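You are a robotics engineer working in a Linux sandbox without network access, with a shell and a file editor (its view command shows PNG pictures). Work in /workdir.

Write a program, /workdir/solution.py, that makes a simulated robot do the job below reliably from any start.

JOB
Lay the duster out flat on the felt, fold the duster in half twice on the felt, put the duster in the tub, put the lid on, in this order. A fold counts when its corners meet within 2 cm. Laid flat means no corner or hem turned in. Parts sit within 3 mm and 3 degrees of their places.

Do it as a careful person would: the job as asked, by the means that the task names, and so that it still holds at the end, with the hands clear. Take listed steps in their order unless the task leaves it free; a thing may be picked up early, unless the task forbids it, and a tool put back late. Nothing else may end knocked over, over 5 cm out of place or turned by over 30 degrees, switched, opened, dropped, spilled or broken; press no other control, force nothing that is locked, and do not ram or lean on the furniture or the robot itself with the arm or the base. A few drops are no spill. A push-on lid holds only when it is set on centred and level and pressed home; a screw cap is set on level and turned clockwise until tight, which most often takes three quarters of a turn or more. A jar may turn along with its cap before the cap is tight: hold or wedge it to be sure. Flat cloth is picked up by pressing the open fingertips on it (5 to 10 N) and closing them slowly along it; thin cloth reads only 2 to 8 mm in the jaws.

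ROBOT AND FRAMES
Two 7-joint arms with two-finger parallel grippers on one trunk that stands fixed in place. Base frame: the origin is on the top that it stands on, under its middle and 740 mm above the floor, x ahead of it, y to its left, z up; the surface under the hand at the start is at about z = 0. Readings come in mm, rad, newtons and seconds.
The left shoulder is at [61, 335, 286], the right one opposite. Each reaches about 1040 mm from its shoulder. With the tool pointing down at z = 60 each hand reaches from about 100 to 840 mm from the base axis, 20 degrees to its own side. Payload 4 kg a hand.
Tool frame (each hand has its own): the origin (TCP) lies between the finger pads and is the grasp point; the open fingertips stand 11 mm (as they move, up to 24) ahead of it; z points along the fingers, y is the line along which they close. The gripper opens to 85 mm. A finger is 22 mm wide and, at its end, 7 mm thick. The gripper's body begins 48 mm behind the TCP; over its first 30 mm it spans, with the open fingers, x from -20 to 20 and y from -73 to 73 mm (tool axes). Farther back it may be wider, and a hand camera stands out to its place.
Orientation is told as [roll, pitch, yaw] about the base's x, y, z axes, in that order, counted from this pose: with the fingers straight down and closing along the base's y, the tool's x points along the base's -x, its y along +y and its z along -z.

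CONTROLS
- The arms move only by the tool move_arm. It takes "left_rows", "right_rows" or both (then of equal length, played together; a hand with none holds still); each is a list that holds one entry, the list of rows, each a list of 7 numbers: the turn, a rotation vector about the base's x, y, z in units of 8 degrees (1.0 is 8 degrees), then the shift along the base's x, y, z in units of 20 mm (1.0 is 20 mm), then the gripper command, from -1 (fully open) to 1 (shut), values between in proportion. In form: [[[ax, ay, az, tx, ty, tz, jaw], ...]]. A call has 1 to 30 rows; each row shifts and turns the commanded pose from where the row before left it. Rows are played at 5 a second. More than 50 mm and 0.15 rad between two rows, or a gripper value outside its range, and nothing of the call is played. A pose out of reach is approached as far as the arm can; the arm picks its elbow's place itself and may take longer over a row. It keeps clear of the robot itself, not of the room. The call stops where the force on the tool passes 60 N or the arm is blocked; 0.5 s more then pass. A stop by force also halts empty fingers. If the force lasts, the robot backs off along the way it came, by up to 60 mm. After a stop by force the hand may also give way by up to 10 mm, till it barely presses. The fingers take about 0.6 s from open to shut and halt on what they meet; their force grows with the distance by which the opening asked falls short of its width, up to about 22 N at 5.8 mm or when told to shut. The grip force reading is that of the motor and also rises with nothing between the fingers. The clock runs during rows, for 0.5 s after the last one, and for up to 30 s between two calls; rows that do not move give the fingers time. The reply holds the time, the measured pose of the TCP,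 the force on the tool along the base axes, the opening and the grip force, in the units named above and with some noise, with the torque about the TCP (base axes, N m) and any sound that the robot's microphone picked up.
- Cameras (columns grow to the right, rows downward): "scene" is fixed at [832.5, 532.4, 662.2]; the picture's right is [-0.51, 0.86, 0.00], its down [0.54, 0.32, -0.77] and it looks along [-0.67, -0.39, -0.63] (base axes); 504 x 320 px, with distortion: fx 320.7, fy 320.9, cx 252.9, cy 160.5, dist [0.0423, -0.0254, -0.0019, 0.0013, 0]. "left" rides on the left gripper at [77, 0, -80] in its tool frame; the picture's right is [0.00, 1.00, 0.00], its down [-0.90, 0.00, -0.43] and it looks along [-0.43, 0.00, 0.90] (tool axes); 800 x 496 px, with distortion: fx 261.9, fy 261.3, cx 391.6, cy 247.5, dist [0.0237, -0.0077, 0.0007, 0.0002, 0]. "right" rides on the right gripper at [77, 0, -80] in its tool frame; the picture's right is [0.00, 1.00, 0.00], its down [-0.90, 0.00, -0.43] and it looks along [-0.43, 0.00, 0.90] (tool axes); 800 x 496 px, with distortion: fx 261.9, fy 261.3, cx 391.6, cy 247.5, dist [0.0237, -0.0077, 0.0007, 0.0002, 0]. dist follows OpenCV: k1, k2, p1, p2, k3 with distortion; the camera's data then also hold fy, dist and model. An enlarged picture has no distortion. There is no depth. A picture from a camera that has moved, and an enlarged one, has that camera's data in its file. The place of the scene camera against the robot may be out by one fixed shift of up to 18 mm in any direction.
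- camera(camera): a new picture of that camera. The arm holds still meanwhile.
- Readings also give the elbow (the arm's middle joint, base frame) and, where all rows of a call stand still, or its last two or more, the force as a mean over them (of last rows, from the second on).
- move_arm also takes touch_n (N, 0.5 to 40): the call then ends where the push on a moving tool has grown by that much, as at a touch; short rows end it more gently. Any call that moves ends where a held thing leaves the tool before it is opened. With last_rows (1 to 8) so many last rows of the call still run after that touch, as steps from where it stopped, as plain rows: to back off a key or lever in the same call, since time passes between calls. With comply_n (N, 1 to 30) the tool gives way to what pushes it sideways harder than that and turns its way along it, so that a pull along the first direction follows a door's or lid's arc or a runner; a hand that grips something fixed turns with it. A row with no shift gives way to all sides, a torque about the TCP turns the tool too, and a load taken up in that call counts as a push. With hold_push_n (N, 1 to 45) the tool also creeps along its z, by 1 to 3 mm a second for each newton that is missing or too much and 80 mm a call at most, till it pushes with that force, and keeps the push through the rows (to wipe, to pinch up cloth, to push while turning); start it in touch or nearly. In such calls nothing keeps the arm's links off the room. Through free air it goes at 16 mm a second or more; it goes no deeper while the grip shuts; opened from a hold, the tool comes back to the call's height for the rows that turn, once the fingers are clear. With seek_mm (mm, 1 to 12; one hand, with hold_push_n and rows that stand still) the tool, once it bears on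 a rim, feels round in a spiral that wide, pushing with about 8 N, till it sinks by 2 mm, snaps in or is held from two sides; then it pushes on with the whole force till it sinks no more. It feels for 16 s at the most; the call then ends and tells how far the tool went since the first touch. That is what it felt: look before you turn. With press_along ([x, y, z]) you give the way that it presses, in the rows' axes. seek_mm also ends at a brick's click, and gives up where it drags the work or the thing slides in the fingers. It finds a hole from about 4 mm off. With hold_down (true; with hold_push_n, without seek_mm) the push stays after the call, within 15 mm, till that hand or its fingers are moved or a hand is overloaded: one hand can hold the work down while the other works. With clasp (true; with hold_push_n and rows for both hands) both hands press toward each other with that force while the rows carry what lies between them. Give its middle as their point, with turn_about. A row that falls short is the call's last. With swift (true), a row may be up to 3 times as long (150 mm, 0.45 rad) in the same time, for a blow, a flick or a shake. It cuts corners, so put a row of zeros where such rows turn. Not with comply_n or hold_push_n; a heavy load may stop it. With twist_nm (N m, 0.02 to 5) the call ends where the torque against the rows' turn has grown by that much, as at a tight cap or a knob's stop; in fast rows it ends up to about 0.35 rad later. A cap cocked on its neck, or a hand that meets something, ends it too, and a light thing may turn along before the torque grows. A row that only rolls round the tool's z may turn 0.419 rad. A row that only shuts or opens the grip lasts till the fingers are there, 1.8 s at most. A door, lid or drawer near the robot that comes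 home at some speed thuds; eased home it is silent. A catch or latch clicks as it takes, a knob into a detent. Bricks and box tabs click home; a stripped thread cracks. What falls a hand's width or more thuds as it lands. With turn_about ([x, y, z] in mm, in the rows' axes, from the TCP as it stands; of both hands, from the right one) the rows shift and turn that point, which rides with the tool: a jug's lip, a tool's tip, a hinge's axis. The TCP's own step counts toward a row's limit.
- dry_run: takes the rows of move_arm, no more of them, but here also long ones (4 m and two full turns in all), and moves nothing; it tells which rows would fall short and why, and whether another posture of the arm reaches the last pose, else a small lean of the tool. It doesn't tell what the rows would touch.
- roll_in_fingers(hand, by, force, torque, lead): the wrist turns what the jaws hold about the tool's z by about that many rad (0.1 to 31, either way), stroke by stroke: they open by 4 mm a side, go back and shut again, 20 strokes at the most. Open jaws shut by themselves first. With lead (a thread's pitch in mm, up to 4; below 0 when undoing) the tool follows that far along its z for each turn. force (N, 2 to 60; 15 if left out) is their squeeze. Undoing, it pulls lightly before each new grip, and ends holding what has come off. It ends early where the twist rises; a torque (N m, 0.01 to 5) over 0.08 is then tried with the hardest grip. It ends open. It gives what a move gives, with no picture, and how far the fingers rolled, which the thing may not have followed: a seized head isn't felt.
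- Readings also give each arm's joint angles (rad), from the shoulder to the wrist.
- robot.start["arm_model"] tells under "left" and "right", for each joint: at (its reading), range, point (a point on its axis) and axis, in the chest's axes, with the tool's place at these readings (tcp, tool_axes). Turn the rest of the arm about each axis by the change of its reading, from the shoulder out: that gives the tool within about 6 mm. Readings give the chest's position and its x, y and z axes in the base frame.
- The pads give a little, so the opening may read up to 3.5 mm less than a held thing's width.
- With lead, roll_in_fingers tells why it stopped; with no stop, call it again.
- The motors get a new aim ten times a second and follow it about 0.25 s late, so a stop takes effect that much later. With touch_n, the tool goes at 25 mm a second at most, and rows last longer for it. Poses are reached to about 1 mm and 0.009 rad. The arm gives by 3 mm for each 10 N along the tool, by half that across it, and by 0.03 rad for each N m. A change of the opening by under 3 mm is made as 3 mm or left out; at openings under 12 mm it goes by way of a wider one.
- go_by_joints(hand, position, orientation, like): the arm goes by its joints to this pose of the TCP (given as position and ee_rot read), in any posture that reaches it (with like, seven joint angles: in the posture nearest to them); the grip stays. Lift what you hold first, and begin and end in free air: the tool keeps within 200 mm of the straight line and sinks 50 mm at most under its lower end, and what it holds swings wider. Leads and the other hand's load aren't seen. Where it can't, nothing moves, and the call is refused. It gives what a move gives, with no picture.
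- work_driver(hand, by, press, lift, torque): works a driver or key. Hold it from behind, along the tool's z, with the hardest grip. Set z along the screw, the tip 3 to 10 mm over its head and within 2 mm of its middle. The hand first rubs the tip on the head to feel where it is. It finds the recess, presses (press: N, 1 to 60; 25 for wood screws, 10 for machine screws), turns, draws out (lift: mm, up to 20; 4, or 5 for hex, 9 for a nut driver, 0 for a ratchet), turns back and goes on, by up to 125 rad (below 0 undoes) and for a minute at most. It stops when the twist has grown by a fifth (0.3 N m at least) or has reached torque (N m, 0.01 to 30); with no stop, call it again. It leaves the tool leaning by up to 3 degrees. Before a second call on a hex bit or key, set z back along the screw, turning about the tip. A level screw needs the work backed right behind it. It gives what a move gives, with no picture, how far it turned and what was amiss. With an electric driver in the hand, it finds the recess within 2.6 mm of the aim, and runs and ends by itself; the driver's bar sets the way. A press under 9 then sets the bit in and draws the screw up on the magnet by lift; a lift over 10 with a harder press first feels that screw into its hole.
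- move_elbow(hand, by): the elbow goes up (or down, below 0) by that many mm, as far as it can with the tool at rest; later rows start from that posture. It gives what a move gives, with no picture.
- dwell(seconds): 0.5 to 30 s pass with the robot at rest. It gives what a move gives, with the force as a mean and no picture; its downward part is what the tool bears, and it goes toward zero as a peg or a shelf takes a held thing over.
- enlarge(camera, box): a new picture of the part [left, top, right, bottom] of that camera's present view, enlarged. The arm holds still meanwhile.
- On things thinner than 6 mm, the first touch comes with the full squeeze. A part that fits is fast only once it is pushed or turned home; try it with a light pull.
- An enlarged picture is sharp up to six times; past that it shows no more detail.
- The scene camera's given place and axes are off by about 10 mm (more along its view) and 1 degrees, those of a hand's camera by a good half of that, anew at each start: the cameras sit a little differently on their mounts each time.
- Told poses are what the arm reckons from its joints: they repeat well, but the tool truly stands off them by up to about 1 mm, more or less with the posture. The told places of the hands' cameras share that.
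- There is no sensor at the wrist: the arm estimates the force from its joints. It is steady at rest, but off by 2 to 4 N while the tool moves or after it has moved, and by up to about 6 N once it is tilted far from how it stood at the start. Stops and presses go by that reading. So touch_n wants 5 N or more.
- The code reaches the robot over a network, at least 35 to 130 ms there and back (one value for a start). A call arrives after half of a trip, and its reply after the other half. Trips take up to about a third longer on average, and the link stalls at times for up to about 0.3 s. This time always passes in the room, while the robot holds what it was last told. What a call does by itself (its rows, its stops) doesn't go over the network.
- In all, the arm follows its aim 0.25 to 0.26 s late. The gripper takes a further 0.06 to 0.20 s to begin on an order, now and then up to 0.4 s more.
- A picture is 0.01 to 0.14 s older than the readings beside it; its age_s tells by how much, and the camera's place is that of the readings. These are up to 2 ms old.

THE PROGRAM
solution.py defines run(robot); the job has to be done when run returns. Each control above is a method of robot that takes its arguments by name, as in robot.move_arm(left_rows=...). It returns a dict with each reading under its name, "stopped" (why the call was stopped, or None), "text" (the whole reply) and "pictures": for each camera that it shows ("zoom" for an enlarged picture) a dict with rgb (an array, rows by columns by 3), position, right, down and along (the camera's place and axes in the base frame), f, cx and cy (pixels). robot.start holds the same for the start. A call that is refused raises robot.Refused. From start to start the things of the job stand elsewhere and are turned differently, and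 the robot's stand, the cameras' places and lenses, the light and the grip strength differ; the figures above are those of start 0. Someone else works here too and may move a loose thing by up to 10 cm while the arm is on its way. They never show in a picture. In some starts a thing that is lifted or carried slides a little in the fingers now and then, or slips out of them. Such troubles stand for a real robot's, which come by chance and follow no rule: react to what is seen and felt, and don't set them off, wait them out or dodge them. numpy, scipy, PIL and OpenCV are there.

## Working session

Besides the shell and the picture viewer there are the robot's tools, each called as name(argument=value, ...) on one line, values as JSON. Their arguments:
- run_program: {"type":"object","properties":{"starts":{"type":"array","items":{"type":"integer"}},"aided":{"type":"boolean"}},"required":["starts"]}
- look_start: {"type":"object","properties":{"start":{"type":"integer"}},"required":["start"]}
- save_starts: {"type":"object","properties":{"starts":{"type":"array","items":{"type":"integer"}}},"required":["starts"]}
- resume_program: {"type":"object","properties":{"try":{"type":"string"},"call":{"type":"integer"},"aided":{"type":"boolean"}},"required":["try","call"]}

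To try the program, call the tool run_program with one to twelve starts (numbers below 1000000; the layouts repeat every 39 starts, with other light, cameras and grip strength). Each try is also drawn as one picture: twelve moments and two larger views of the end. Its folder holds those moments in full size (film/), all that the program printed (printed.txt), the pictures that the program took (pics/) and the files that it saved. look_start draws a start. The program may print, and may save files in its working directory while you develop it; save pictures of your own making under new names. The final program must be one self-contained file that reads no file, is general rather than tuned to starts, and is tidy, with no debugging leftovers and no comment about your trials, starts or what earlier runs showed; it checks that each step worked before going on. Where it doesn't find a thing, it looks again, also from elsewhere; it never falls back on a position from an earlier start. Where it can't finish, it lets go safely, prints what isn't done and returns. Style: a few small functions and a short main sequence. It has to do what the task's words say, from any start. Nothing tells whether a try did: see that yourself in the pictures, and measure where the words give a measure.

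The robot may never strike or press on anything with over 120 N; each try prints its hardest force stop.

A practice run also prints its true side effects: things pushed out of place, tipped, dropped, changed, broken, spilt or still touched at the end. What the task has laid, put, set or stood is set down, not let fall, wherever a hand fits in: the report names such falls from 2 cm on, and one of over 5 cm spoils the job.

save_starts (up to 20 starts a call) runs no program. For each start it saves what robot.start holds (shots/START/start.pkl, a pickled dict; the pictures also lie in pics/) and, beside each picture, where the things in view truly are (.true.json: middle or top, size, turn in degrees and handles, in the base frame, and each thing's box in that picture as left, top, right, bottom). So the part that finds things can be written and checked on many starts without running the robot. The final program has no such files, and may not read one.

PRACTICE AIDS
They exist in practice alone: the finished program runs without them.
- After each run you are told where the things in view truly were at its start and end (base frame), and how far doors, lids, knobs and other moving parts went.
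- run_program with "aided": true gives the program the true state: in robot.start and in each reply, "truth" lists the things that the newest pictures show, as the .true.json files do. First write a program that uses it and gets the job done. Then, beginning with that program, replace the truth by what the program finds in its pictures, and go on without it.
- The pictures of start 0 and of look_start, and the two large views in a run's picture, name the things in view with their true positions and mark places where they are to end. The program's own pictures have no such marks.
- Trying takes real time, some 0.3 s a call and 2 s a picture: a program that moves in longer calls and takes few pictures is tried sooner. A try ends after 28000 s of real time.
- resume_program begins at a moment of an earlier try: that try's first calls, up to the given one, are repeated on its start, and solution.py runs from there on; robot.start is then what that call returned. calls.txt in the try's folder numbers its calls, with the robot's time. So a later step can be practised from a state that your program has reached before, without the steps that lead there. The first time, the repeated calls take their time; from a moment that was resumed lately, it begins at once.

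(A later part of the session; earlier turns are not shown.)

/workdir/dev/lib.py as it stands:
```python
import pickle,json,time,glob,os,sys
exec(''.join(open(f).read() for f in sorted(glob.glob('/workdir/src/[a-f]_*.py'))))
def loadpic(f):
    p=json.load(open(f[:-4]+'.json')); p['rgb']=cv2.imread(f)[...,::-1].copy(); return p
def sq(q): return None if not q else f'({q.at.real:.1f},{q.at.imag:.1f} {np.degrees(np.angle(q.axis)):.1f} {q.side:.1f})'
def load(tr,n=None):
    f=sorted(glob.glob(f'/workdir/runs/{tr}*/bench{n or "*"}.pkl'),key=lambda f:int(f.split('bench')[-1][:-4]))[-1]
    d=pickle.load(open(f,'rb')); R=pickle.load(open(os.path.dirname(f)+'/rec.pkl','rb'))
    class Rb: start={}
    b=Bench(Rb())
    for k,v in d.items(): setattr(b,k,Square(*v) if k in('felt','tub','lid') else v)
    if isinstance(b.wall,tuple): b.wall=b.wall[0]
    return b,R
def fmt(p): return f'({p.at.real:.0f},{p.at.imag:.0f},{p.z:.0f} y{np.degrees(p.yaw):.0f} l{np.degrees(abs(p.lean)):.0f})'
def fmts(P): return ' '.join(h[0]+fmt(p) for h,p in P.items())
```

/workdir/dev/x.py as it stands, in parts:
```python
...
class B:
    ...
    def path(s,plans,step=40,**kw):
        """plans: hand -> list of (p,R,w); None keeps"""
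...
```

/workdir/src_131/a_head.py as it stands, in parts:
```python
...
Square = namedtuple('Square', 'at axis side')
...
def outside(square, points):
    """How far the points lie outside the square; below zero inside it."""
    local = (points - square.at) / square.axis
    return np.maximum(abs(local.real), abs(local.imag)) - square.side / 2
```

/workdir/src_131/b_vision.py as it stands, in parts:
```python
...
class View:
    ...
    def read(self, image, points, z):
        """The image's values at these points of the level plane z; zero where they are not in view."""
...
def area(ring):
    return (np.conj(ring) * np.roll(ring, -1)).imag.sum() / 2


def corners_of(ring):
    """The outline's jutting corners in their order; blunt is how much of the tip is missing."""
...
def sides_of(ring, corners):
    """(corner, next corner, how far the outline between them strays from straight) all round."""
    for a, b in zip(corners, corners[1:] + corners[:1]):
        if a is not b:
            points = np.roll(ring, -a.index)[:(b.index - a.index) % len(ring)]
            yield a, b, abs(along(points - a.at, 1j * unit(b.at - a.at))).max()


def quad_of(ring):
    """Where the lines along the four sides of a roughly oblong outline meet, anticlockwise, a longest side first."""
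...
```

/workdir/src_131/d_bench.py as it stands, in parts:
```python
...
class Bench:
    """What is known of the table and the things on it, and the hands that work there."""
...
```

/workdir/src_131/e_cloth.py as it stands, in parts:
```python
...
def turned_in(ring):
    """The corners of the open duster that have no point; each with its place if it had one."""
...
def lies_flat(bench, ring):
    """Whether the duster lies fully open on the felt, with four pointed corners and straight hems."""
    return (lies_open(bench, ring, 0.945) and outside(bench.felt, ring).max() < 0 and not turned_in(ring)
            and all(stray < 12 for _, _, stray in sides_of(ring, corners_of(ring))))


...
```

```bash
cd /workdir && cat > dev/flt.py <<'EOF'
exec(open('/workdir/dev/lib.py').read())
for run in sys.argv[1:]:
  for d in sorted(glob.glob(f'/workdir/runs/{run}_start*')):
    try: b,R=load(os.path.basename(d)+'/')
    except Exception as e:
        f=sorted(glob.glob(d+'/bench*.pkl'))
        if not f: continue
        dd=pickle.load(open(f[-1],'rb')); R=pickle.load(open(d+'/rec.pkl','rb'))
        class Rb: start={}
        b=Bench(Rb())
        for k,v in dd.items(): setattr(b,k,Square(*v) if k in('felt','tub','lid') else v)
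    for i,r in enumerate(R):
        ring=r['ring']; a=area(ring)/297**2
        if a<0.9: continue
        q=quad_of(ring); t=r['truth']; C=np.array(t.get('own_corners',np.zeros((4,3))))
        sides=[round(np.linalg.norm(C[k]-C[k-1])) for k in range(4)]
        print(os.path.basename(d)[4:],f'#{i+1} {a:.3f} open={t.get("lies_open")} flat={int(lies_flat(b,ring))} out {outside(b.felt,ring).max():.0f} minside {abs(q-np.roll(q,1)).min():.0f} turned',[round(c.blunt) for c in turned_in(ring)],'stray',max([round(s) for _,_,s in sides_of(ring,corners_of(ring))]),'true',sides,[round(z) for z in C[:,2]],r.get('tag',''))
EOF
python dev/flt.py 132; python - <<'EOF'
import pickle
R=pickle.load(open('/workdir/runs/132_start92/rec.pkl','rb'))
print(R[0]['truth']); print(R[-3]['truth']); print(R[-2]['truth']); print(R[-1]['truth'])
EOF
```

```text
start104 #3 0.934 open=0.94 flat=0 out -7 minside 279 turned [11] stray 12 true [272, 289, 289, 285] [1, 2, 1, 1] sweep
start104 #4 0.933 open=0.94 flat=0 out -7 minside 280 turned [] stray 8 true [277, 290, 289, 285] [1, 2, 1, 1] smooth
start104 #5 0.954 open=0.97 flat=1 out -2 minside 286 turned [] stray 8 true [286, 290, 288, 293] [1, 2, 1, 1] 
start105 #6 0.904 open=0.91 flat=0 out 2 minside 275 turned [22, 21] stray 25 true [278, 282, 259, 232] [5, 1, 1, 1] sweep
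start105 #7 0.938 open=0.95 flat=0 out 17 minside 285 turned [] stray 7 true [278, 289, 287, 284] [5, 4, 1, 1]  2h
start105 #8 0.956 open=0.98 flat=0 out -21 minside 286 turned [16] stray 14 true [283, 281, 283, 292] [2, 1, 1, 1] sweep
start105 #9 0.964 open=0.98 flat=1 out -22 minside 288 turned [] stray 10 true [283, 292, 286, 292] [2, 4, 1, 1] smooth
start105 #10 0.965 open=0.97 flat=1 out -22 minside 290 turned [] stray 6 true [287, 294, 286, 291] [1, 4, 1, 1] 
start105 #22 0.937 open=0.95 flat=0 out -28 minside 283 turned [16] stray 12 true [271, 277, 272, 280] [1, 11, 1, 1] sweep
start105 #23 0.938 open=0.95 flat=0 out -29 minside 282 turned [15, 9] stray 13 true [273, 277, 272, 278] [1, 11, 1, 1]  2h
start105 #24 0.941 open=0.94 flat=0 out -17 minside 289 turned [12, 24] stray 17 true [276, 273, 267, 278] [1, 2, 4, 1] 
start110 #6 0.943 open=0.95 flat=0 out -1 minside 284 turned [6] stray 10 true [283, 289, 278, 275] [2, 1, 7, 1] sweep
start110 #7 0.941 open=0.94 flat=0 out -1 minside 282 turned [] stray 8 true [282, 289, 278, 275] [2, 1, 7, 1] smooth
start110 #8 0.948 open=0.95 flat=0 out 9 minside 285 turned [] stray 8 true [289, 290, 288, 282] [1, 1, 8, 1]  2h
start110 #9 0.934 open=0.94 flat=0 out -4 minside 273 turned [] stray 18 true [288, 281, 276, 291] [1, 1, 2, 1] smooth
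start110 #10 0.923 open=0.92 flat=0 out -8 minside 279 turned [] stray 19 true [284, 291, 270, 287] [1, 1, 11, 1]  2h
start110 #11 0.954 open=0.96 flat=1 out -0 minside 285 turned [] stray 8 true [285, 292, 280, 289] [1, 1, 10, 1] smooth
start110 #12 0.969 open=0.97 flat=0 out 7 minside 290 turned [] stray 6 true [290, 290, 290, 288] [1, 1, 8, 1] smooth
start110 #13 0.975 open=0.98 flat=0 out 7 minside 289 turned [] stray 7 true [291, 294, 289, 289] [1, 1, 8, 1]  2h
start110 #14 0.950 open=0.96 flat=0 out 3 minside 278 turned [] stray 13 true [291, 285, 284, 293] [1, 1, 1, 1] smooth
start110 #15 0.951 open=0.96 flat=0 out 0 minside 287 turned [] stray 16 true [291, 293, 279, 291] [2, 1, 1, 1] smooth
start110 #16 0.946 open=0.95 flat=0 out -3 minside 278 turned [] stray 16 true [287, 287, 282, 289] [1, 1, 1, 1]  2h
start110 #17 0.939 open=0.94 flat=0 out -12 minside 281 turned [14] stray 14 true [289, 286, 275, 286] [2, 1, 12, 1] sweep
start110 #18 0.948 open=0.95 flat=0 out -12 minside 280 turned [] stray 16 true [289, 287, 287, 286] [2, 1, 12, 1] smooth
start110 #19 0.945 open=0.95 flat=0 out -16 minside 281 turned [] stray 19 true [291, 284, 291, 291] [2, 1, 8, 1] smooth
start110 #20 0.933 open=0.94 flat=0 out -8 minside 278 turned [] stray 20 true [286, 286, 287, 289] [3, 1, 8, 1]  2h
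start110 #21 0.961 open=0.97 flat=1 out -12 minside 284 turned [] stray 10 true [296, 284, 288, 291] [1, 1, 7, 1] smooth
start110 #22 0.968 open=0.98 flat=1 out -10 minside 288 turned [] stray 11 true [294, 289, 290, 290] [2, 1, 9, 1] 
start110 #23 0.968 open=0.98 flat=1 out -8 minside 288 turned [] stray 9 true [294, 289, 290, 290] [2, 1, 9, 1] smooth
start110 #24 0.960 open=0.96 flat=1 out -10 minside 289 turned [] stray 10 true [291, 289, 288, 288] [2, 1, 9, 1] 
start110 #25 0.959 open=0.96 flat=1 out -9 minside 289 turned [] stray 11 true [291, 289, 288, 288] [2, 1, 9, 1]  2h
start110 #26 0.909 open=0.91 flat=0 out -16 minside 245 turned [12] stray 8 true [291, 225, 288, 289] [2, 1, 7, 3]  2h
start112 #4 0.945 open=0.94 flat=0 out 5 minside 280 turned [] stray 13 true [280, 262, 286, 284] [2, 2, 4, 12] smooth
start112 #5 0.915 open=0.95 flat=0 out 1 minside 265 turned [12, -14] stray 25 true [281, 267, 294, 288] [1, 2, 1, 11]  2h
start112 #9 0.944 open=0.94 flat=0 out 4 minside 280 turned [] stray 13 true [282, 276, 281, 289] [1, 1, 1, 15] smooth
start112 #11 0.970 open=0.97 flat=0 out -10 minside 290 turned [12] stray 14 true [286, 272, 278, 287] [1, 1, 1, 14] sweep
start112 #13 0.972 open=0.97 flat=1 out -11 minside 288 turned [] stray 10 true [286, 279, 291, 277] [1, 1, 1, 14] smooth
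start112 #14 0.978 open=0.97 flat=1 out -11 minside 291 turned [] stray 9 true [285, 291, 292, 277] [1, 1, 1, 14] 
start112 #22 0.970 open=0.95 flat=0 out -11 minside 287 turned [10] stray 7 true [287, 273, 290, 286] [1, 13, 4, 1] sweep
start112 #23 0.971 open=0.95 flat=1 out -11 minside 288 turned [] stray 6 true [289, 279, 290, 286] [1, 13, 4, 1] smooth
start112 #24 0.983 open=0.97 flat=1 out -10 minside 288 turned [] stray 6 true [291, 291, 290, 283] [1, 7, 4, 1] 
start78 #6 0.940 open=0.94 flat=0 out -4 minside 281 turned [] stray 9 true [282, 291, 280, 292] [1, 7, 1, 8] smooth
start78 #7 0.945 open=0.95 flat=0 out -4 minside 283 turned [] stray 10 true [278, 283, 289, 292] [1, 6, 1, 7] smooth
start78 #8 0.963 open=0.97 flat=0 out 4 minside 287 turned [7] stray 11 true [292, 293, 278, 290] [1, 7, 1, 4] turn 2h
start78 #10 0.963 open=0.96 flat=0 out -2 minside 284 turned [11] stray 9 true [289, 278, 267, 293] [7, 29, 2, 2] sweep
start78 #11 0.971 open=0.97 flat=1 out -4 minside 284 turned [] stray 6 true [291, 290, 280, 293] [6, 8, 2, 2] smooth
start78 #12 0.981 open=0.99 flat=0 out 1 minside 291 turned [] stray 4 true [291, 294, 293, 292] [7, 2, 5, 3] smooth
start78 #13 0.981 open=0.99 flat=0 out 1 minside 291 turned [] stray 5 true [291, 294, 293, 292] [7, 2, 5, 3]  2h
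start78 #14 0.966 open=0.97 flat=1 out -6 minside 286 turned [] stray 7 true [288, 281, 287, 288] [6, 10, 2, 1] smooth
start78 #15 0.966 open=0.97 flat=1 out -6 minside 286 turned [] stray 8 true [288, 281, 287, 288] [6, 10, 2, 1] 
start78 #21 0.916 open=0.92 flat=0 out -6 minside 275 turned [19] stray 12 true [278, 274, 268, 287] [1, 3, 6, 5] sweep
start78 #22 0.916 open=0.92 flat=0 out -6 minside 275 turned [20] stray 13 true [278, 272, 267, 287] [1, 5, 6, 5]  2h
start78 #23 0.932 open=0.94 flat=0 out -4 minside 281 turned [12, 18] stray 15 true [282, 265, 273, 287] [1, 5, 4, 4] sweep
start78 #24 0.941 open=0.95 flat=0 out -5 minside 281 turned [19] stray 15 true [284, 277, 270, 287] [1, 5, 4, 4] 
start80 #7 0.916 open=0.93 flat=0 out -15 minside 275 turned [25, 15] stray 14 true [283, 289, 275, 245] [1, 1, 1, 1] sweep
start80 #9 0.949 open=0.96 flat=1 out -29 minside 282 turned [] stray 12 true [282, 293, 264, 273] [1, 2, 1, 1] smooth
start80 #10 0.947 open=0.95 flat=0 out -35 minside 278 turned [] stray 9 true [288, 288, 264, 287] [1, 2, 1, 2] smooth
start80 #14 0.925 open=0.94 flat=0 out 1 minside 279 turned [30] stray 43 true [259, 292, 290, 283] [1, 1, 5, 2] sweep
start80 #16 0.948 open=0.96 flat=0 out -32 minside 281 turned [] stray 14 true [278, 293, 287, 286] [1, 1, 1, 5] smooth
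start80 #18 0.963 open=0.96 flat=1 out -27 minside 284 turned [] stray 8 true [291, 292, 282, 284] [1, 1, 8, 1] smooth
start80 #19 0.975 open=0.98 flat=1 out -28 minside 291 turned [] stray 7 true [291, 292, 290, 292] [1, 1, 4, 1] 
start80 #23 0.934 open=0.95 flat=0 out -4 minside 263 turned [26, 22] stray 201 true [280, 260, 254, 292] [1, 1, 1, 1] 
start83 #5 0.941 open=0.95 flat=0 out -15 minside 279 turned [] stray 6 true [289, 296, 285, 274] [1, 1, 1, 1] smooth
start83 #6 0.956 open=0.96 flat=1 out -10 minside 285 turned [] stray 7 true [280, 291, 290, 292] [1, 2, 1, 1] 
start83 #17 0.945 open=0.95 flat=0 out -21 minside 285 turned [10, 8] stray 11 true [276, 283, 287, 279] [9, 1, 1, 11] sweep
start83 #18 0.946 open=0.95 flat=1 out -21 minside 285 turned [] stray 8 true [282, 285, 289, 286] [9, 1, 1, 12] smooth
start83 #19 0.960 open=0.97 flat=1 out -24 minside 285 turned [] stray 7 true [286, 291, 282, 292] [5, 1, 1, 12] 
start83 #20 0.960 open=0.97 flat=1 out -24 minside 285 turned [] stray 7 true [286, 291, 282, 292] [5, 1, 1, 12] smooth
start83 #21 0.963 open=0.97 flat=1 out -23 minside 289 turned [] stray 7 true [286, 292, 286, 287] [5, 1, 1, 12] 
start83 #22 0.965 open=0.97 flat=1 out -24 minside 288 turned [] stray 6 true [286, 292, 286, 287] [5, 1, 1, 12]  2h
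start83 #23 0.950 open=0.95 flat=0 out -19 minside 280 turned [8] stray 10 true [275, 292, 286, 280] [3, 1, 1, 7] 
start85 #7 0.915 open=0.92 flat=0 out 7 minside 266 turned [27] stray 14 true [286, 212, 265, 285] [1, 1, 1, 2] sweep
start85 #8 0.949 open=0.96 flat=0 out 27 minside 284 turned [24] stray 17 true [287, 226, 268, 291] [1, 4, 1, 3]  2h
start85 #9 0.935 open=0.94 flat=0 out 4 minside 274 turned [23] stray 6 true [293, 240, 268, 292] [1, 5, 1, 2] sweep
start85 #10 0.937 open=0.93 flat=0 out 4 minside 274 turned [23] stray 6 true [293, 239, 269, 292] [1, 5, 1, 2]  2h
start85 #11 0.970 open=0.96 flat=0 out -4 minside 291 turned [11, 19] stray 9 true [293, 263, 264, 284] [1, 1, 1, 2] sweep
start85 #12 0.970 open=0.97 flat=0 out 16 minside 291 turned [18] stray 7 true [294, 263, 264, 286] [1, 1, 2, 2]  2h
start85 #13 0.950 open=0.95 flat=0 out 1 minside 281 turned [13, 22] stray 28 true [292, 248, 260, 283] [2, 5, 1, 1] sweep
start85 #14 0.968 open=0.97 flat=0 out 24 minside 291 turned [19] stray 6 true [295, 262, 262, 287] [1, 4, 1, 1]  2h
start85 #15 0.950 open=0.95 flat=0 out -2 minside 288 turned [13, 24] stray 174 true [288, 260, 252, 288] [1, 2, 1, 2] sweep
start85 #16 0.969 open=0.98 flat=0 out 23 minside 289 turned [21] stray 5 true [295, 265, 264, 290] [1, 2, 1, 2]  2h
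start85 #17 0.970 open=0.98 flat=0 out 22 minside 289 turned [22] stray 6 true [295, 265, 264, 290] [1, 2, 1, 2]  2h
start85 #18 0.969 open=0.98 flat=0 out 22 minside 288 turned [22] stray 6 true [295, 265, 264, 290] [1, 2, 1, 2]  2h
start85 #19 0.933 open=0.94 flat=0 out -16 minside 285 turned [23, 32] stray 10 true [250, 251, 264, 268] [1, 3, 1, 1] 
start87 #5 0.929 open=0.93 flat=0 out -15 minside 276 turned [14] stray 12 true [274, 265, 291, 288] [1, 1, 1, 1] sweep
start87 #6 0.930 open=0.94 flat=0 out -15 minside 278 turned [] stray 9 true [277, 271, 291, 287] [1, 1, 1, 1] smooth
start87 #7 0.948 open=0.96 flat=1 out -15 minside 281 turned [] stray 9 true [280, 289, 290, 286] [1, 1, 1, 1] 
start87 #17 0.950 open=0.94 flat=0 out -9 minside 280 turned [14] stray 22 true [230, 280, 293, 293] [1, 2, 2, 3] sweep
start87 #18 0.950 open=0.94 flat=1 out -7 minside 282 turned [] stray 11 true [253, 283, 293, 294] [1, 2, 2, 2] smooth
start87 #19 0.945 open=0.95 flat=0 out -13 minside 281 turned [11] stray 16 true [257, 279, 294, 292] [1, 1, 2, 1] sweep
start87 #20 0.945 open=0.95 flat=0 out -12 minside 281 turned [] stray 8 true [261, 279, 296, 292] [1, 1, 2, 1] smooth
start87 #21 0.949 open=0.95 flat=0 out -16 minside 284 turned [13] stray 16 true [257, 281, 294, 291] [1, 2, 2, 1] turn 2h
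start87 #23 0.969 open=0.98 flat=1 out -28 minside 289 turned [] stray 8 true [290, 286, 290, 284] [5, 5, 3, 4] smooth
start87 #24 0.973 open=0.97 flat=1 out -27 minside 290 turned [] stray 5 true [291, 292, 290, 286] [4, 1, 3, 5] 
start92 #5 0.935 open=0.93 flat=0 out -27 minside 281 turned [12] stray 12 true [277, 284, 280, 281] [1, 3, 1, 1] sweep
start92 #6 0.936 open=0.94 flat=0 out -27 minside 280 turned [10, 8] stray 12 true [281, 284, 280, 281] [1, 3, 1, 1] smooth
start92 #7 0.970 open=0.98 flat=1 out -18 minside 290 turned [] stray 6 true [291, 289, 294, 291] [1, 5, 1, 1] 
start94 #7 0.902 open=0.91 flat=0 out 6 minside 273 turned [20, 11] stray 20 true [262, 244, 281, 267] [12, 1, 11, 1] sweep
start94 #8 0.907 open=0.91 flat=0 out 11 minside 275 turned [11] stray 14 true [264, 257, 281, 273] [1, 1, 11, 1]  2h
start94 #9 0.942 open=0.94 flat=0 out -17 minside 283 turned [] stray 12 true [280, 279, 284, 276] [1, 1, 8, 1] smooth
start94 #10 0.948 open=0.95 flat=0 out -22 minside 286 turned [7] stray 15 true [284, 283, 289, 284] [1, 2, 6, 1] sweep
start94 #11 0.950 open=0.95 flat=1 out -20 minside 286 turned [] stray 12 true [285, 285, 289, 284] [1, 2, 6, 1] smooth
start94 #12 0.940 open=0.94 flat=0 out -25 minside 282 turned [] stray 11 true [285, 285, 284, 277] [1, 2, 6, 1]  2h
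start94 #15 0.921 open=0.93 flat=0 out 0 minside 282 turned [21] stray 26 true [253, 273, 290, 258] [1, 2, 11, 1] sweep
start94 #16 0.929 open=0.94 flat=0 out -2 minside 281 turned [23] stray 9 true [254, 273, 290, 257] [1, 2, 11, 1]  2h
start94 #17 0.931 open=0.93 flat=0 out -13 minside 286 turned [21, 35] stray 15 true [233, 258, 288, 249] [1, 2, 13, 1] sweep
start94 #20 0.928 open=0.93 flat=0 out -59 minside 283 turned [15, 21] stray 12 true [261, 272, 289, 259] [7, 1, 3, 8] sweep
start94 #21 0.952 open=0.95 flat=0 out -31 minside 288 turned [18] stray 23 true [262, 289, 289, 261] [7, 3, 4, 7] turn 2h
start98 #3 0.915 open=0.93 flat=0 out -38 minside 276 turned [30] stray 7 true [277, 274, 263, 278] [1, 1, 1, 1] sweep
start98 #4 0.922 open=0.94 flat=0 out -38 minside 275 turned [27] stray 7 true [279, 270, 259, 278] [1, 1, 1, 1]  2h
start98 #5 0.946 open=0.95 flat=0 out -23 minside 286 turned [25] stray 7 true [275, 267, 272, 292] [1, 1, 1, 4] sweep
start98 #6 0.944 open=0.95 flat=0 out -22 minside 285 turned [27] stray 7 true [275, 267, 269, 292] [1, 1, 1, 4] turn 2h
start98 #9 0.969 open=0.97 flat=0 out -24 minside 287 turned [] stray 14 true [270, 289, 292, 289] [1, 1, 7, 15] smooth
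start98 #10 0.981 open=0.98 flat=1 out -17 minside 290 turned [] stray 7 true [290, 288, 292, 293] [1, 1, 7, 4] 
{'name': 'duster', 'centre': [205.0, 68.0, 17.0], 'corners': [[171.0, -8.0, 11.0], [308.0, 92.0, 14.0], [231.0, 167.0, 4.0], [72.0, 63.0, 12.0]], 'top_z': 65.0, 'own_corners': [[305.0, 94.0, 1.0], [298.0, 15.0, 13.0], [117.0, 94.0, 1.0], [231.0, 167.0, 4.0]], 'lies_open': 0.28}
{'name': 'duster', 'centre': [420.0, 237.0, 2.0], 'corners': [[534.0, 115.0, 2.0], [443.0, 399.0, 15.0], [308.0, 352.0, 1.0], [396.0, 76.0, 5.0]], 'top_z': 15.0, 'own_corners': [[313.0, 354.0, 1.0], [391.0, 79.0, 1.0], [396.0, 76.0, 5.0], [308.0, 352.0, 1.0]], 'lies_open': 0.51}
{'name': 'duster', 'centre': [396.0, 279.0, 3.0], 'corners': [[489.0, 224.0, 4.0], [451.0, 366.0, 13.0], [313.0, 333.0, 1.0], [347.0, 190.0, 5.0]], 'top_z': 15.0, 'own_corners': [[342.0, 200.0, 1.0], [348.0, 191.0, 1.0], [347.0, 190.0, 5.0], [338.0, 205.0, 1.0]], 'lies_open': 0.27}
{'name': 'duster', 'centre': [787.0, 407.0, 7.0], 'corners': [[877.0, 389.0, 17.0], [791.0, 504.0, 21.0], [686.0, 411.0, 5.0], [781.0, 301.0, 7.0]], 'top_z': 31.0, 'own_corners': [[692.0, 416.0, 5.0], [686.0, 411.0, 5.0], [688.0, 414.0, 8.0], [693.0, 420.0, 5.0]], 'lies_open': 0.25}
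```

```bash
cd /workdir && sed -n '/neat/,$p' runs/132_start104/log.txt | cut -c1-200 | head -90; ls runs/132_start104 | head -30
```

```text
[527]   neat? 1 n174 153x155 fill 0.92 out -2 rim -10.9 [11, 6, 22, 15, 9, 24]
[530]   sized_up (513.7,620.1 73.6 192.0) top 9.4 0s
[534]   lid_plan left(514,620,11 y-270 l0) turn -0.09 1s
[539]   locate lid 9 (513.3,620.8 73.6 192.2) off 0.8 0s
[541]   locate lid 9 (513.3,620.9 73.6 192.2) off 0.9 0s
[547] 189 STOP row 11 (left hand): the held thing left the tool; the commanded pose is now the measured 
[547] hitch: the duster slipped out of the fingers ['put_lid_on', 'g', 'lower_lid', 'follow'] 189
[557]   sized_up (551.5,550.8 73.2 192.0) top 4.9 0s
[562]   lid_plan left(551,551,7 y-270 l0) turn -0.08 1s
[566]   locate lid 5 (582.0,548.3 74.0 192.0) off 30.6 0s
[566] hitch: the lid has been moved ['run', 'run', 'put_lid_on', 'grip_knob'] 204
[571]   sized_up (552.3,551.4 73.2 192.0) top 6.0 0s
[575]   lid_plan left(552,551,8 y-270 l0) turn -0.08 1s
[580]   locate lid 6 (582.8,548.9 74.0 192.0) off 30.6 0s
[580] hitch: the lid has been moved ['run', 'run', 'put_lid_on', 'grip_knob'] 214
[585]   sized_up (552.3,551.3 73.1 192.0) top 6.0 0s
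[589]   lid_plan left(552,551,8 y-270 l0) turn -0.08 1s
[594]   locate lid 6 (582.8,548.8 74.0 192.0) off 30.6 0s
[594] hitch: the lid has been moved ['run', 'run', 'put_lid_on', 'grip_knob'] 224
[599]   sized_up (552.1,550.9 73.2 192.0) top 5.6 0s
[604]   lid_plan left(552,551,8 y-270 l0) turn -0.08 1s
[608]   locate lid 6 (582.6,548.4 74.0 192.0) off 30.6 0s
[608] hitch: the lid has been moved ['run', 'run', 'put_lid_on', 'grip_knob'] 234
[614]   sized_up (552.1,551.0 73.2 192.0) top 5.9 0s
[618]   lid_plan left(552,551,8 y-270 l0) turn -0.08 1s
[621]   locate lid 6 (582.6,548.5 74.0 192.0) off 30.6 0s
[621] hitch: the lid has been moved ['run', 'run', 'put_lid_on', 'grip_knob'] 244
[626]   sized_up (552.2,551.1 73.2 192.0) top 6.0 0s
[629]   lid_plan left(552,551,8 y-270 l0) turn -0.08 1s
[633]   locate lid 6 (576.9,550.3 74.0 192.0) off 24.7 0s
[633] hitch: the lid has been moved ['run', 'run', 'put_lid_on', 'grip_knob'] 254
[636]   sized_up (552.2,551.3 73.2 192.0) top 6.0 0s
[640]   lid_plan left(552,551,8 y-270 l0) turn -0.08 1s
[643]   locate lid 6 (582.7,548.8 74.0 192.0) off 30.6 0s
[643] hitch: the lid has been moved ['run', 'run', 'put_lid_on', 'grip_knob'] 264
[647]   sized_up (551.7,550.6 73.2 192.0) top 5.1 0s
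[650]   lid_plan left(552,551,7 y-270 l0) turn -0.08 1s
[653]   locate lid 5 (582.2,548.1 74.0 192.0) off 30.6 0s
[653] hitch: the lid has been moved ['run', 'run', 'put_lid_on', 'grip_knob'] 274
[657]   sized_up (551.9,551.2 73.2 192.0) top 5.6 0s
[661]   lid_plan left(552,551,8 y-270 l0) turn -0.08 1s
[665]   locate lid 6 (582.4,548.7 74.0 192.0) off 30.6 0s
[665] hitch: the lid has been moved ['run', 'run', 'put_lid_on', 'grip_knob'] 284
[665] hitch: it does not go home ['<module>', 'run', 'run', 'put_lid_on'] 285
[665] end t 475.0 calls 285 [(0.23), (0.55), (0.93), (0.93), (0.95), (0.48), (0.24), (0.25)]
bench119.pkl
bench138.pkl
bench154.pkl
bench23.pkl
bench54.pkl
bench75.pkl
bench94.pkl
calls.txt
film
film.png
log.txt
pics
printed.txt
rec.pkl
solution.py
```

```bash
cd /workdir && ls runs/132_start104/pics | tail -60 | tr '\n' ' '; sed -n 178,206p runs/132_start104/calls.txt | cut -c1-200; cat dev/mont.py
```

```text
217_left.json 217_left.png 220_left.json 220_left.png 230_zoom.json 230_zoom.png 234_zoom.json 234_zoom.png 237_zoom.json 237_zoom.png 240_left.json 240_left.png 244_zoom.json 244_zoom.png 247_zoom.json 247_zoom.png 251_left.json 251_left.png 255_zoom.json 255_zoom.png 258_zoom.json 258_zoom.png 261_left.json 261_left.png 265_zoom.json 265_zoom.png 269_zoom.json 269_zoom.png 272_left.json 272_left.png 276_zoom.json 276_zoom.png 279_zoom.json 279_zoom.png 282_left.json 282_left.png 287_zoom.json 287_zoom.png 290_zoom.json 290_zoom.png 293_left.json 293_left.png 297_zoom.json 297_zoom.png 300_zoom.json 300_zoom.png 303_left.json 303_left.png 308_zoom.json 308_zoom.png 311_zoom.json 311_zoom.png 314_left.json 314_left.png 318_zoom.json 318_zoom.png 321_zoom.json 321_zoom.png 324_left.json 324_left.png 178 336.0 s dry_run
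179 339.0 s move_arm
180 339.1 s enlarge
181 340.1 s dry_run
182 343.5 s move_arm
183 343.6 s camera
184 345.4 s move_arm
185 345.6 s camera
186 347.6 s move_arm
187 349.1 s move_arm
188 350.3 s move_arm
189 352.8 s move_arm
190 354.5 s move_arm
191 355.9 s move_arm
192 357.3 s move_arm
193 357.6 s dry_run
194 361.7 s move_arm
195 361.8 s enlarge
196 362.1 s dry_run
197 363.9 s move_arm
198 364.1 s enlarge
199 364.4 s dry_run
200 366.9 s move_arm
201 367.0 s enlarge
202 368.3 s dry_run
203 371.6 s move_arm
204 371.7 s camera
205 373.1 s move_arm
206 373.4 s dry_run
import sys,glob,cv2,numpy as np
d=sys.argv[1]; pat=sys.argv[2] if len(sys.argv)>2 else 'x*.png'; cols=int(sys.argv[3]) if len(sys.argv)>3 else 3
import os
if not os.path.isdir(d): d=sorted(glob.glob(f'/workdir/runs/{d}*'))[-1]
fs=sorted(glob.glob(d+'/'+pat)); W=int(sys.argv[4]) if len(sys.argv)>4 else 520; H=int(W*0.68); ims=[]
for f in fs:
    im=cv2.imread(f); k=min(W/im.shape[1],H/im.shape[0]); im=cv2.resize(im,None,fx=k,fy=k,interpolation=cv2.INTER_AREA)
    o=np.zeros((H,W,3),np.uint8); o[:im.shape[0],:im.shape[1]]=im[:H,:W]; cv2.putText(o,os.path.basename(f)[:-4],(3,H-5),0,0.4,(0,255,255),1); ims.append(o)
while len(ims)%cols: ims.append(np.zeros((H,W,3),np.uint8))
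cv2.imwrite('/workdir/view/m.png',np.vstack([np.hstack(ims[i:i+cols]) for i in range(0,len(ims),cols)]))
```

View /workdir/runs/132_start104/film.png

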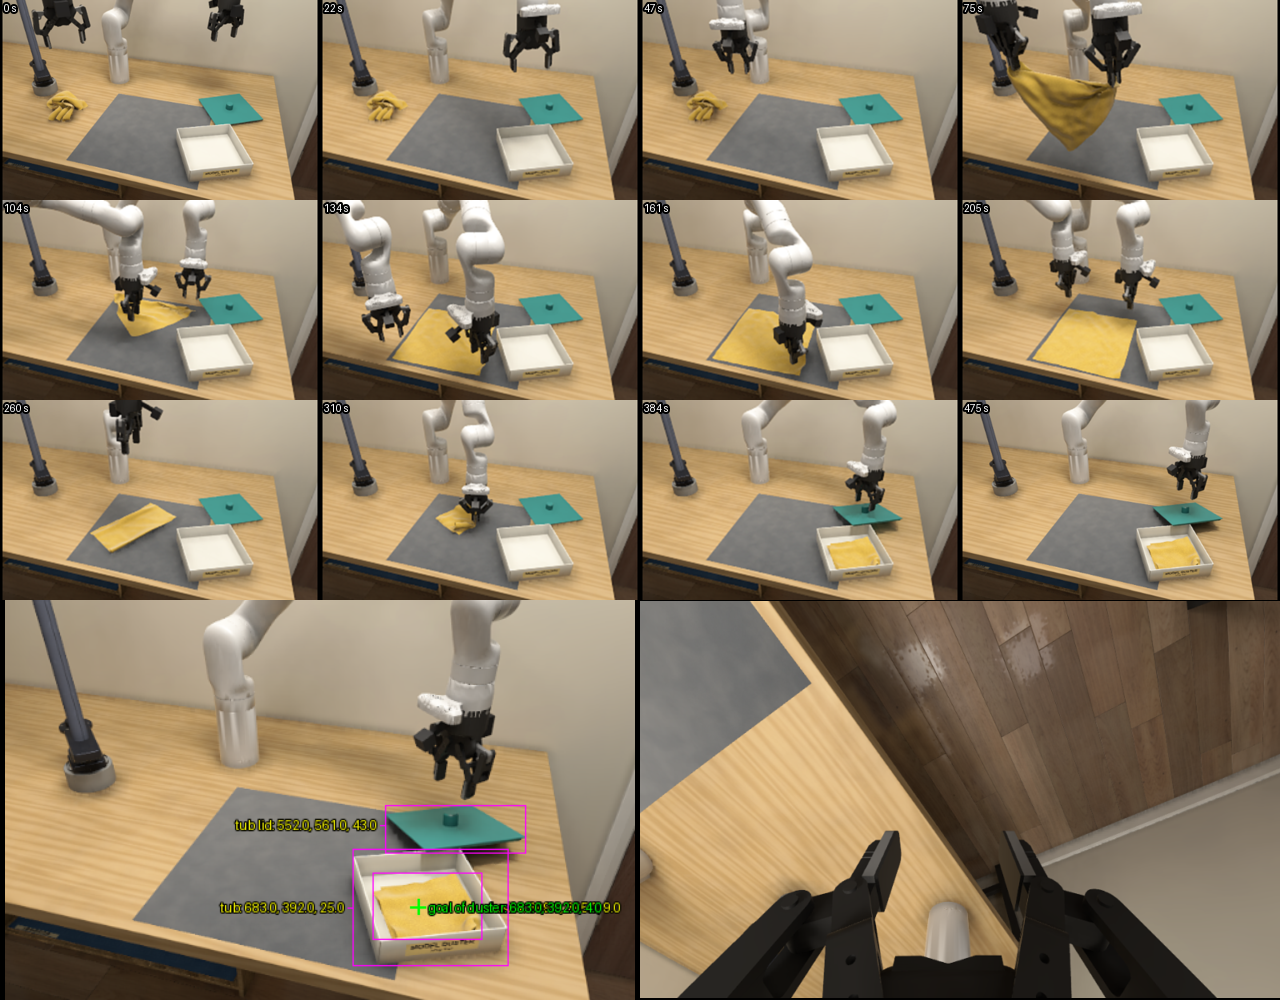

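```bash
cd /workdir && PACK=1 W=240 C=8 python dev/rec.py 132 80:4-23,112:3-16,83:7-12
```

```text
(no output)
```

View /workdir/view/m.png

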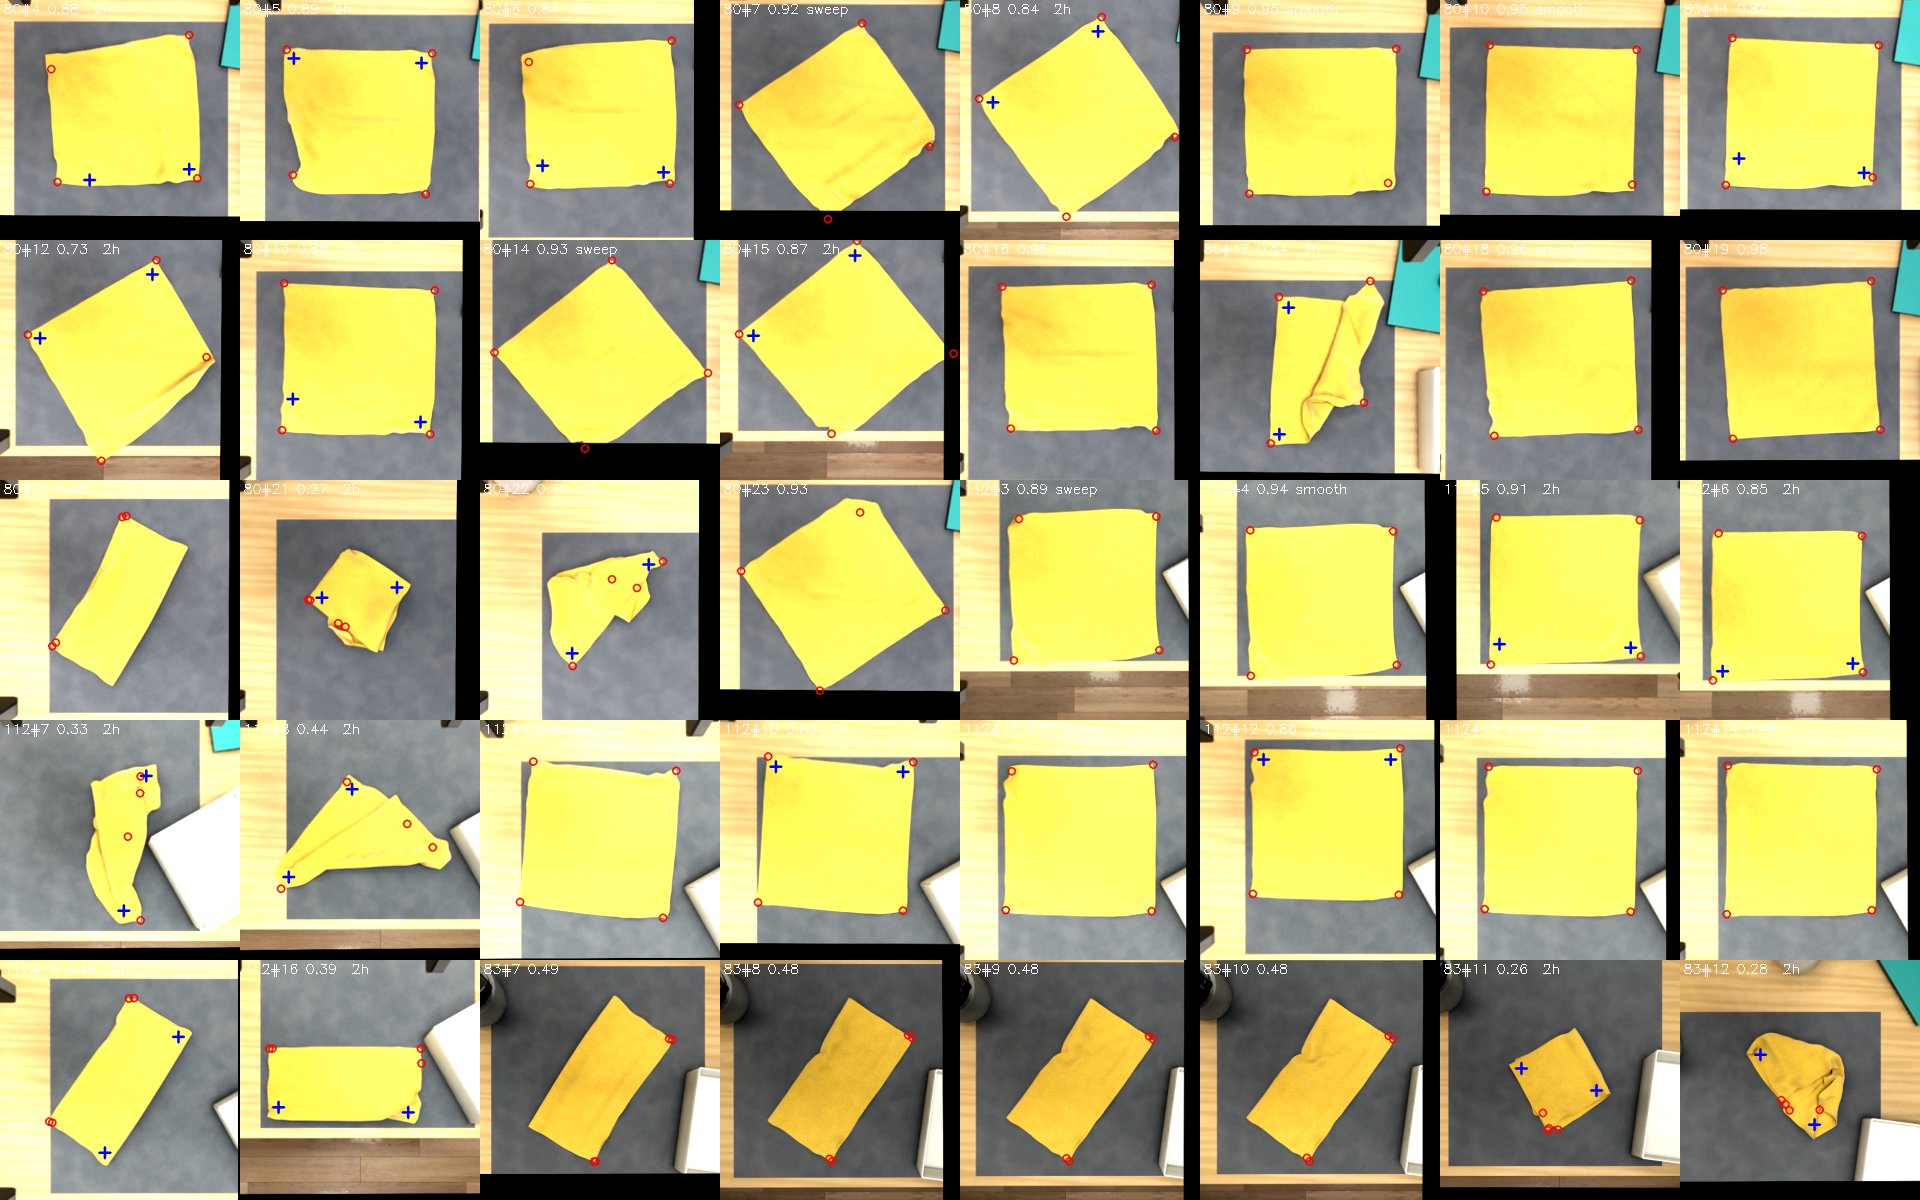

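```bash
cd /workdir && cat > dev/ov.py <<'EOF'
exec(open('/workdir/dev/lib.py').read())
ims=[]
for tr,k in [a.split(':') for a in sys.argv[1:]]:
    R=pickle.load(open(f'/workdir/runs/{tr}/rec.pkl','rb')); r=R[int(k)-1]
    im=np.ascontiguousarray(r['img'][...,::-1]); 
    px=lambda p:(int(round(((p-r['P0'])/r['ax']).real)),int(round(-((p-r['P0'])/r['ax']).imag)))
    print(tr,k,r['n'],[tuple(r['img'][y,x]) for y,x in ((260,260),(350,180),(350,340),(180,340),(180,180),(20,260),(260,440))])
    for p in r['ring']: cv2.circle(im,px(p),1,(0,0,255),-1)
    ims.append(im)
cv2.imwrite('/workdir/view/m.png',np.hstack(ims))
EOF
python dev/ov.py 132_start80:11 132_start80:6 132_start112:10 132_start112:12 | sed 's/np.uint8//g'
```

```text
132_start80 11 278 [((254), (239), (108)), ((255), (249), (114)), ((254), (238), (112)), ((254), (245), (112)), ((254), (211), (92)), ((255), (226), (165)), ((120), (122), (127))]
132_start80 6 145 [((253), (219), (102)), ((254), (247), (114)), ((254), (232), (106)), ((254), (230), (104)), ((243), (200), (88)), ((255), (229), (171)), ((119), (121), (126))]
132_start112 10 215 [((255), (237), (105)), ((255), (252), (113)), ((253), (240), (106)), ((255), (242), (107)), ((255), (218), (94)), ((255), (237), (171)), ((121), (126), (126))]
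132_start112 12 259 [((254), (235), (104)), ((254), (246), (109)), ((254), (250), (111)), ((254), (234), (103)), ((246), (205), (88)), ((250), (213), (155)), ((116), (120), (121))]
```

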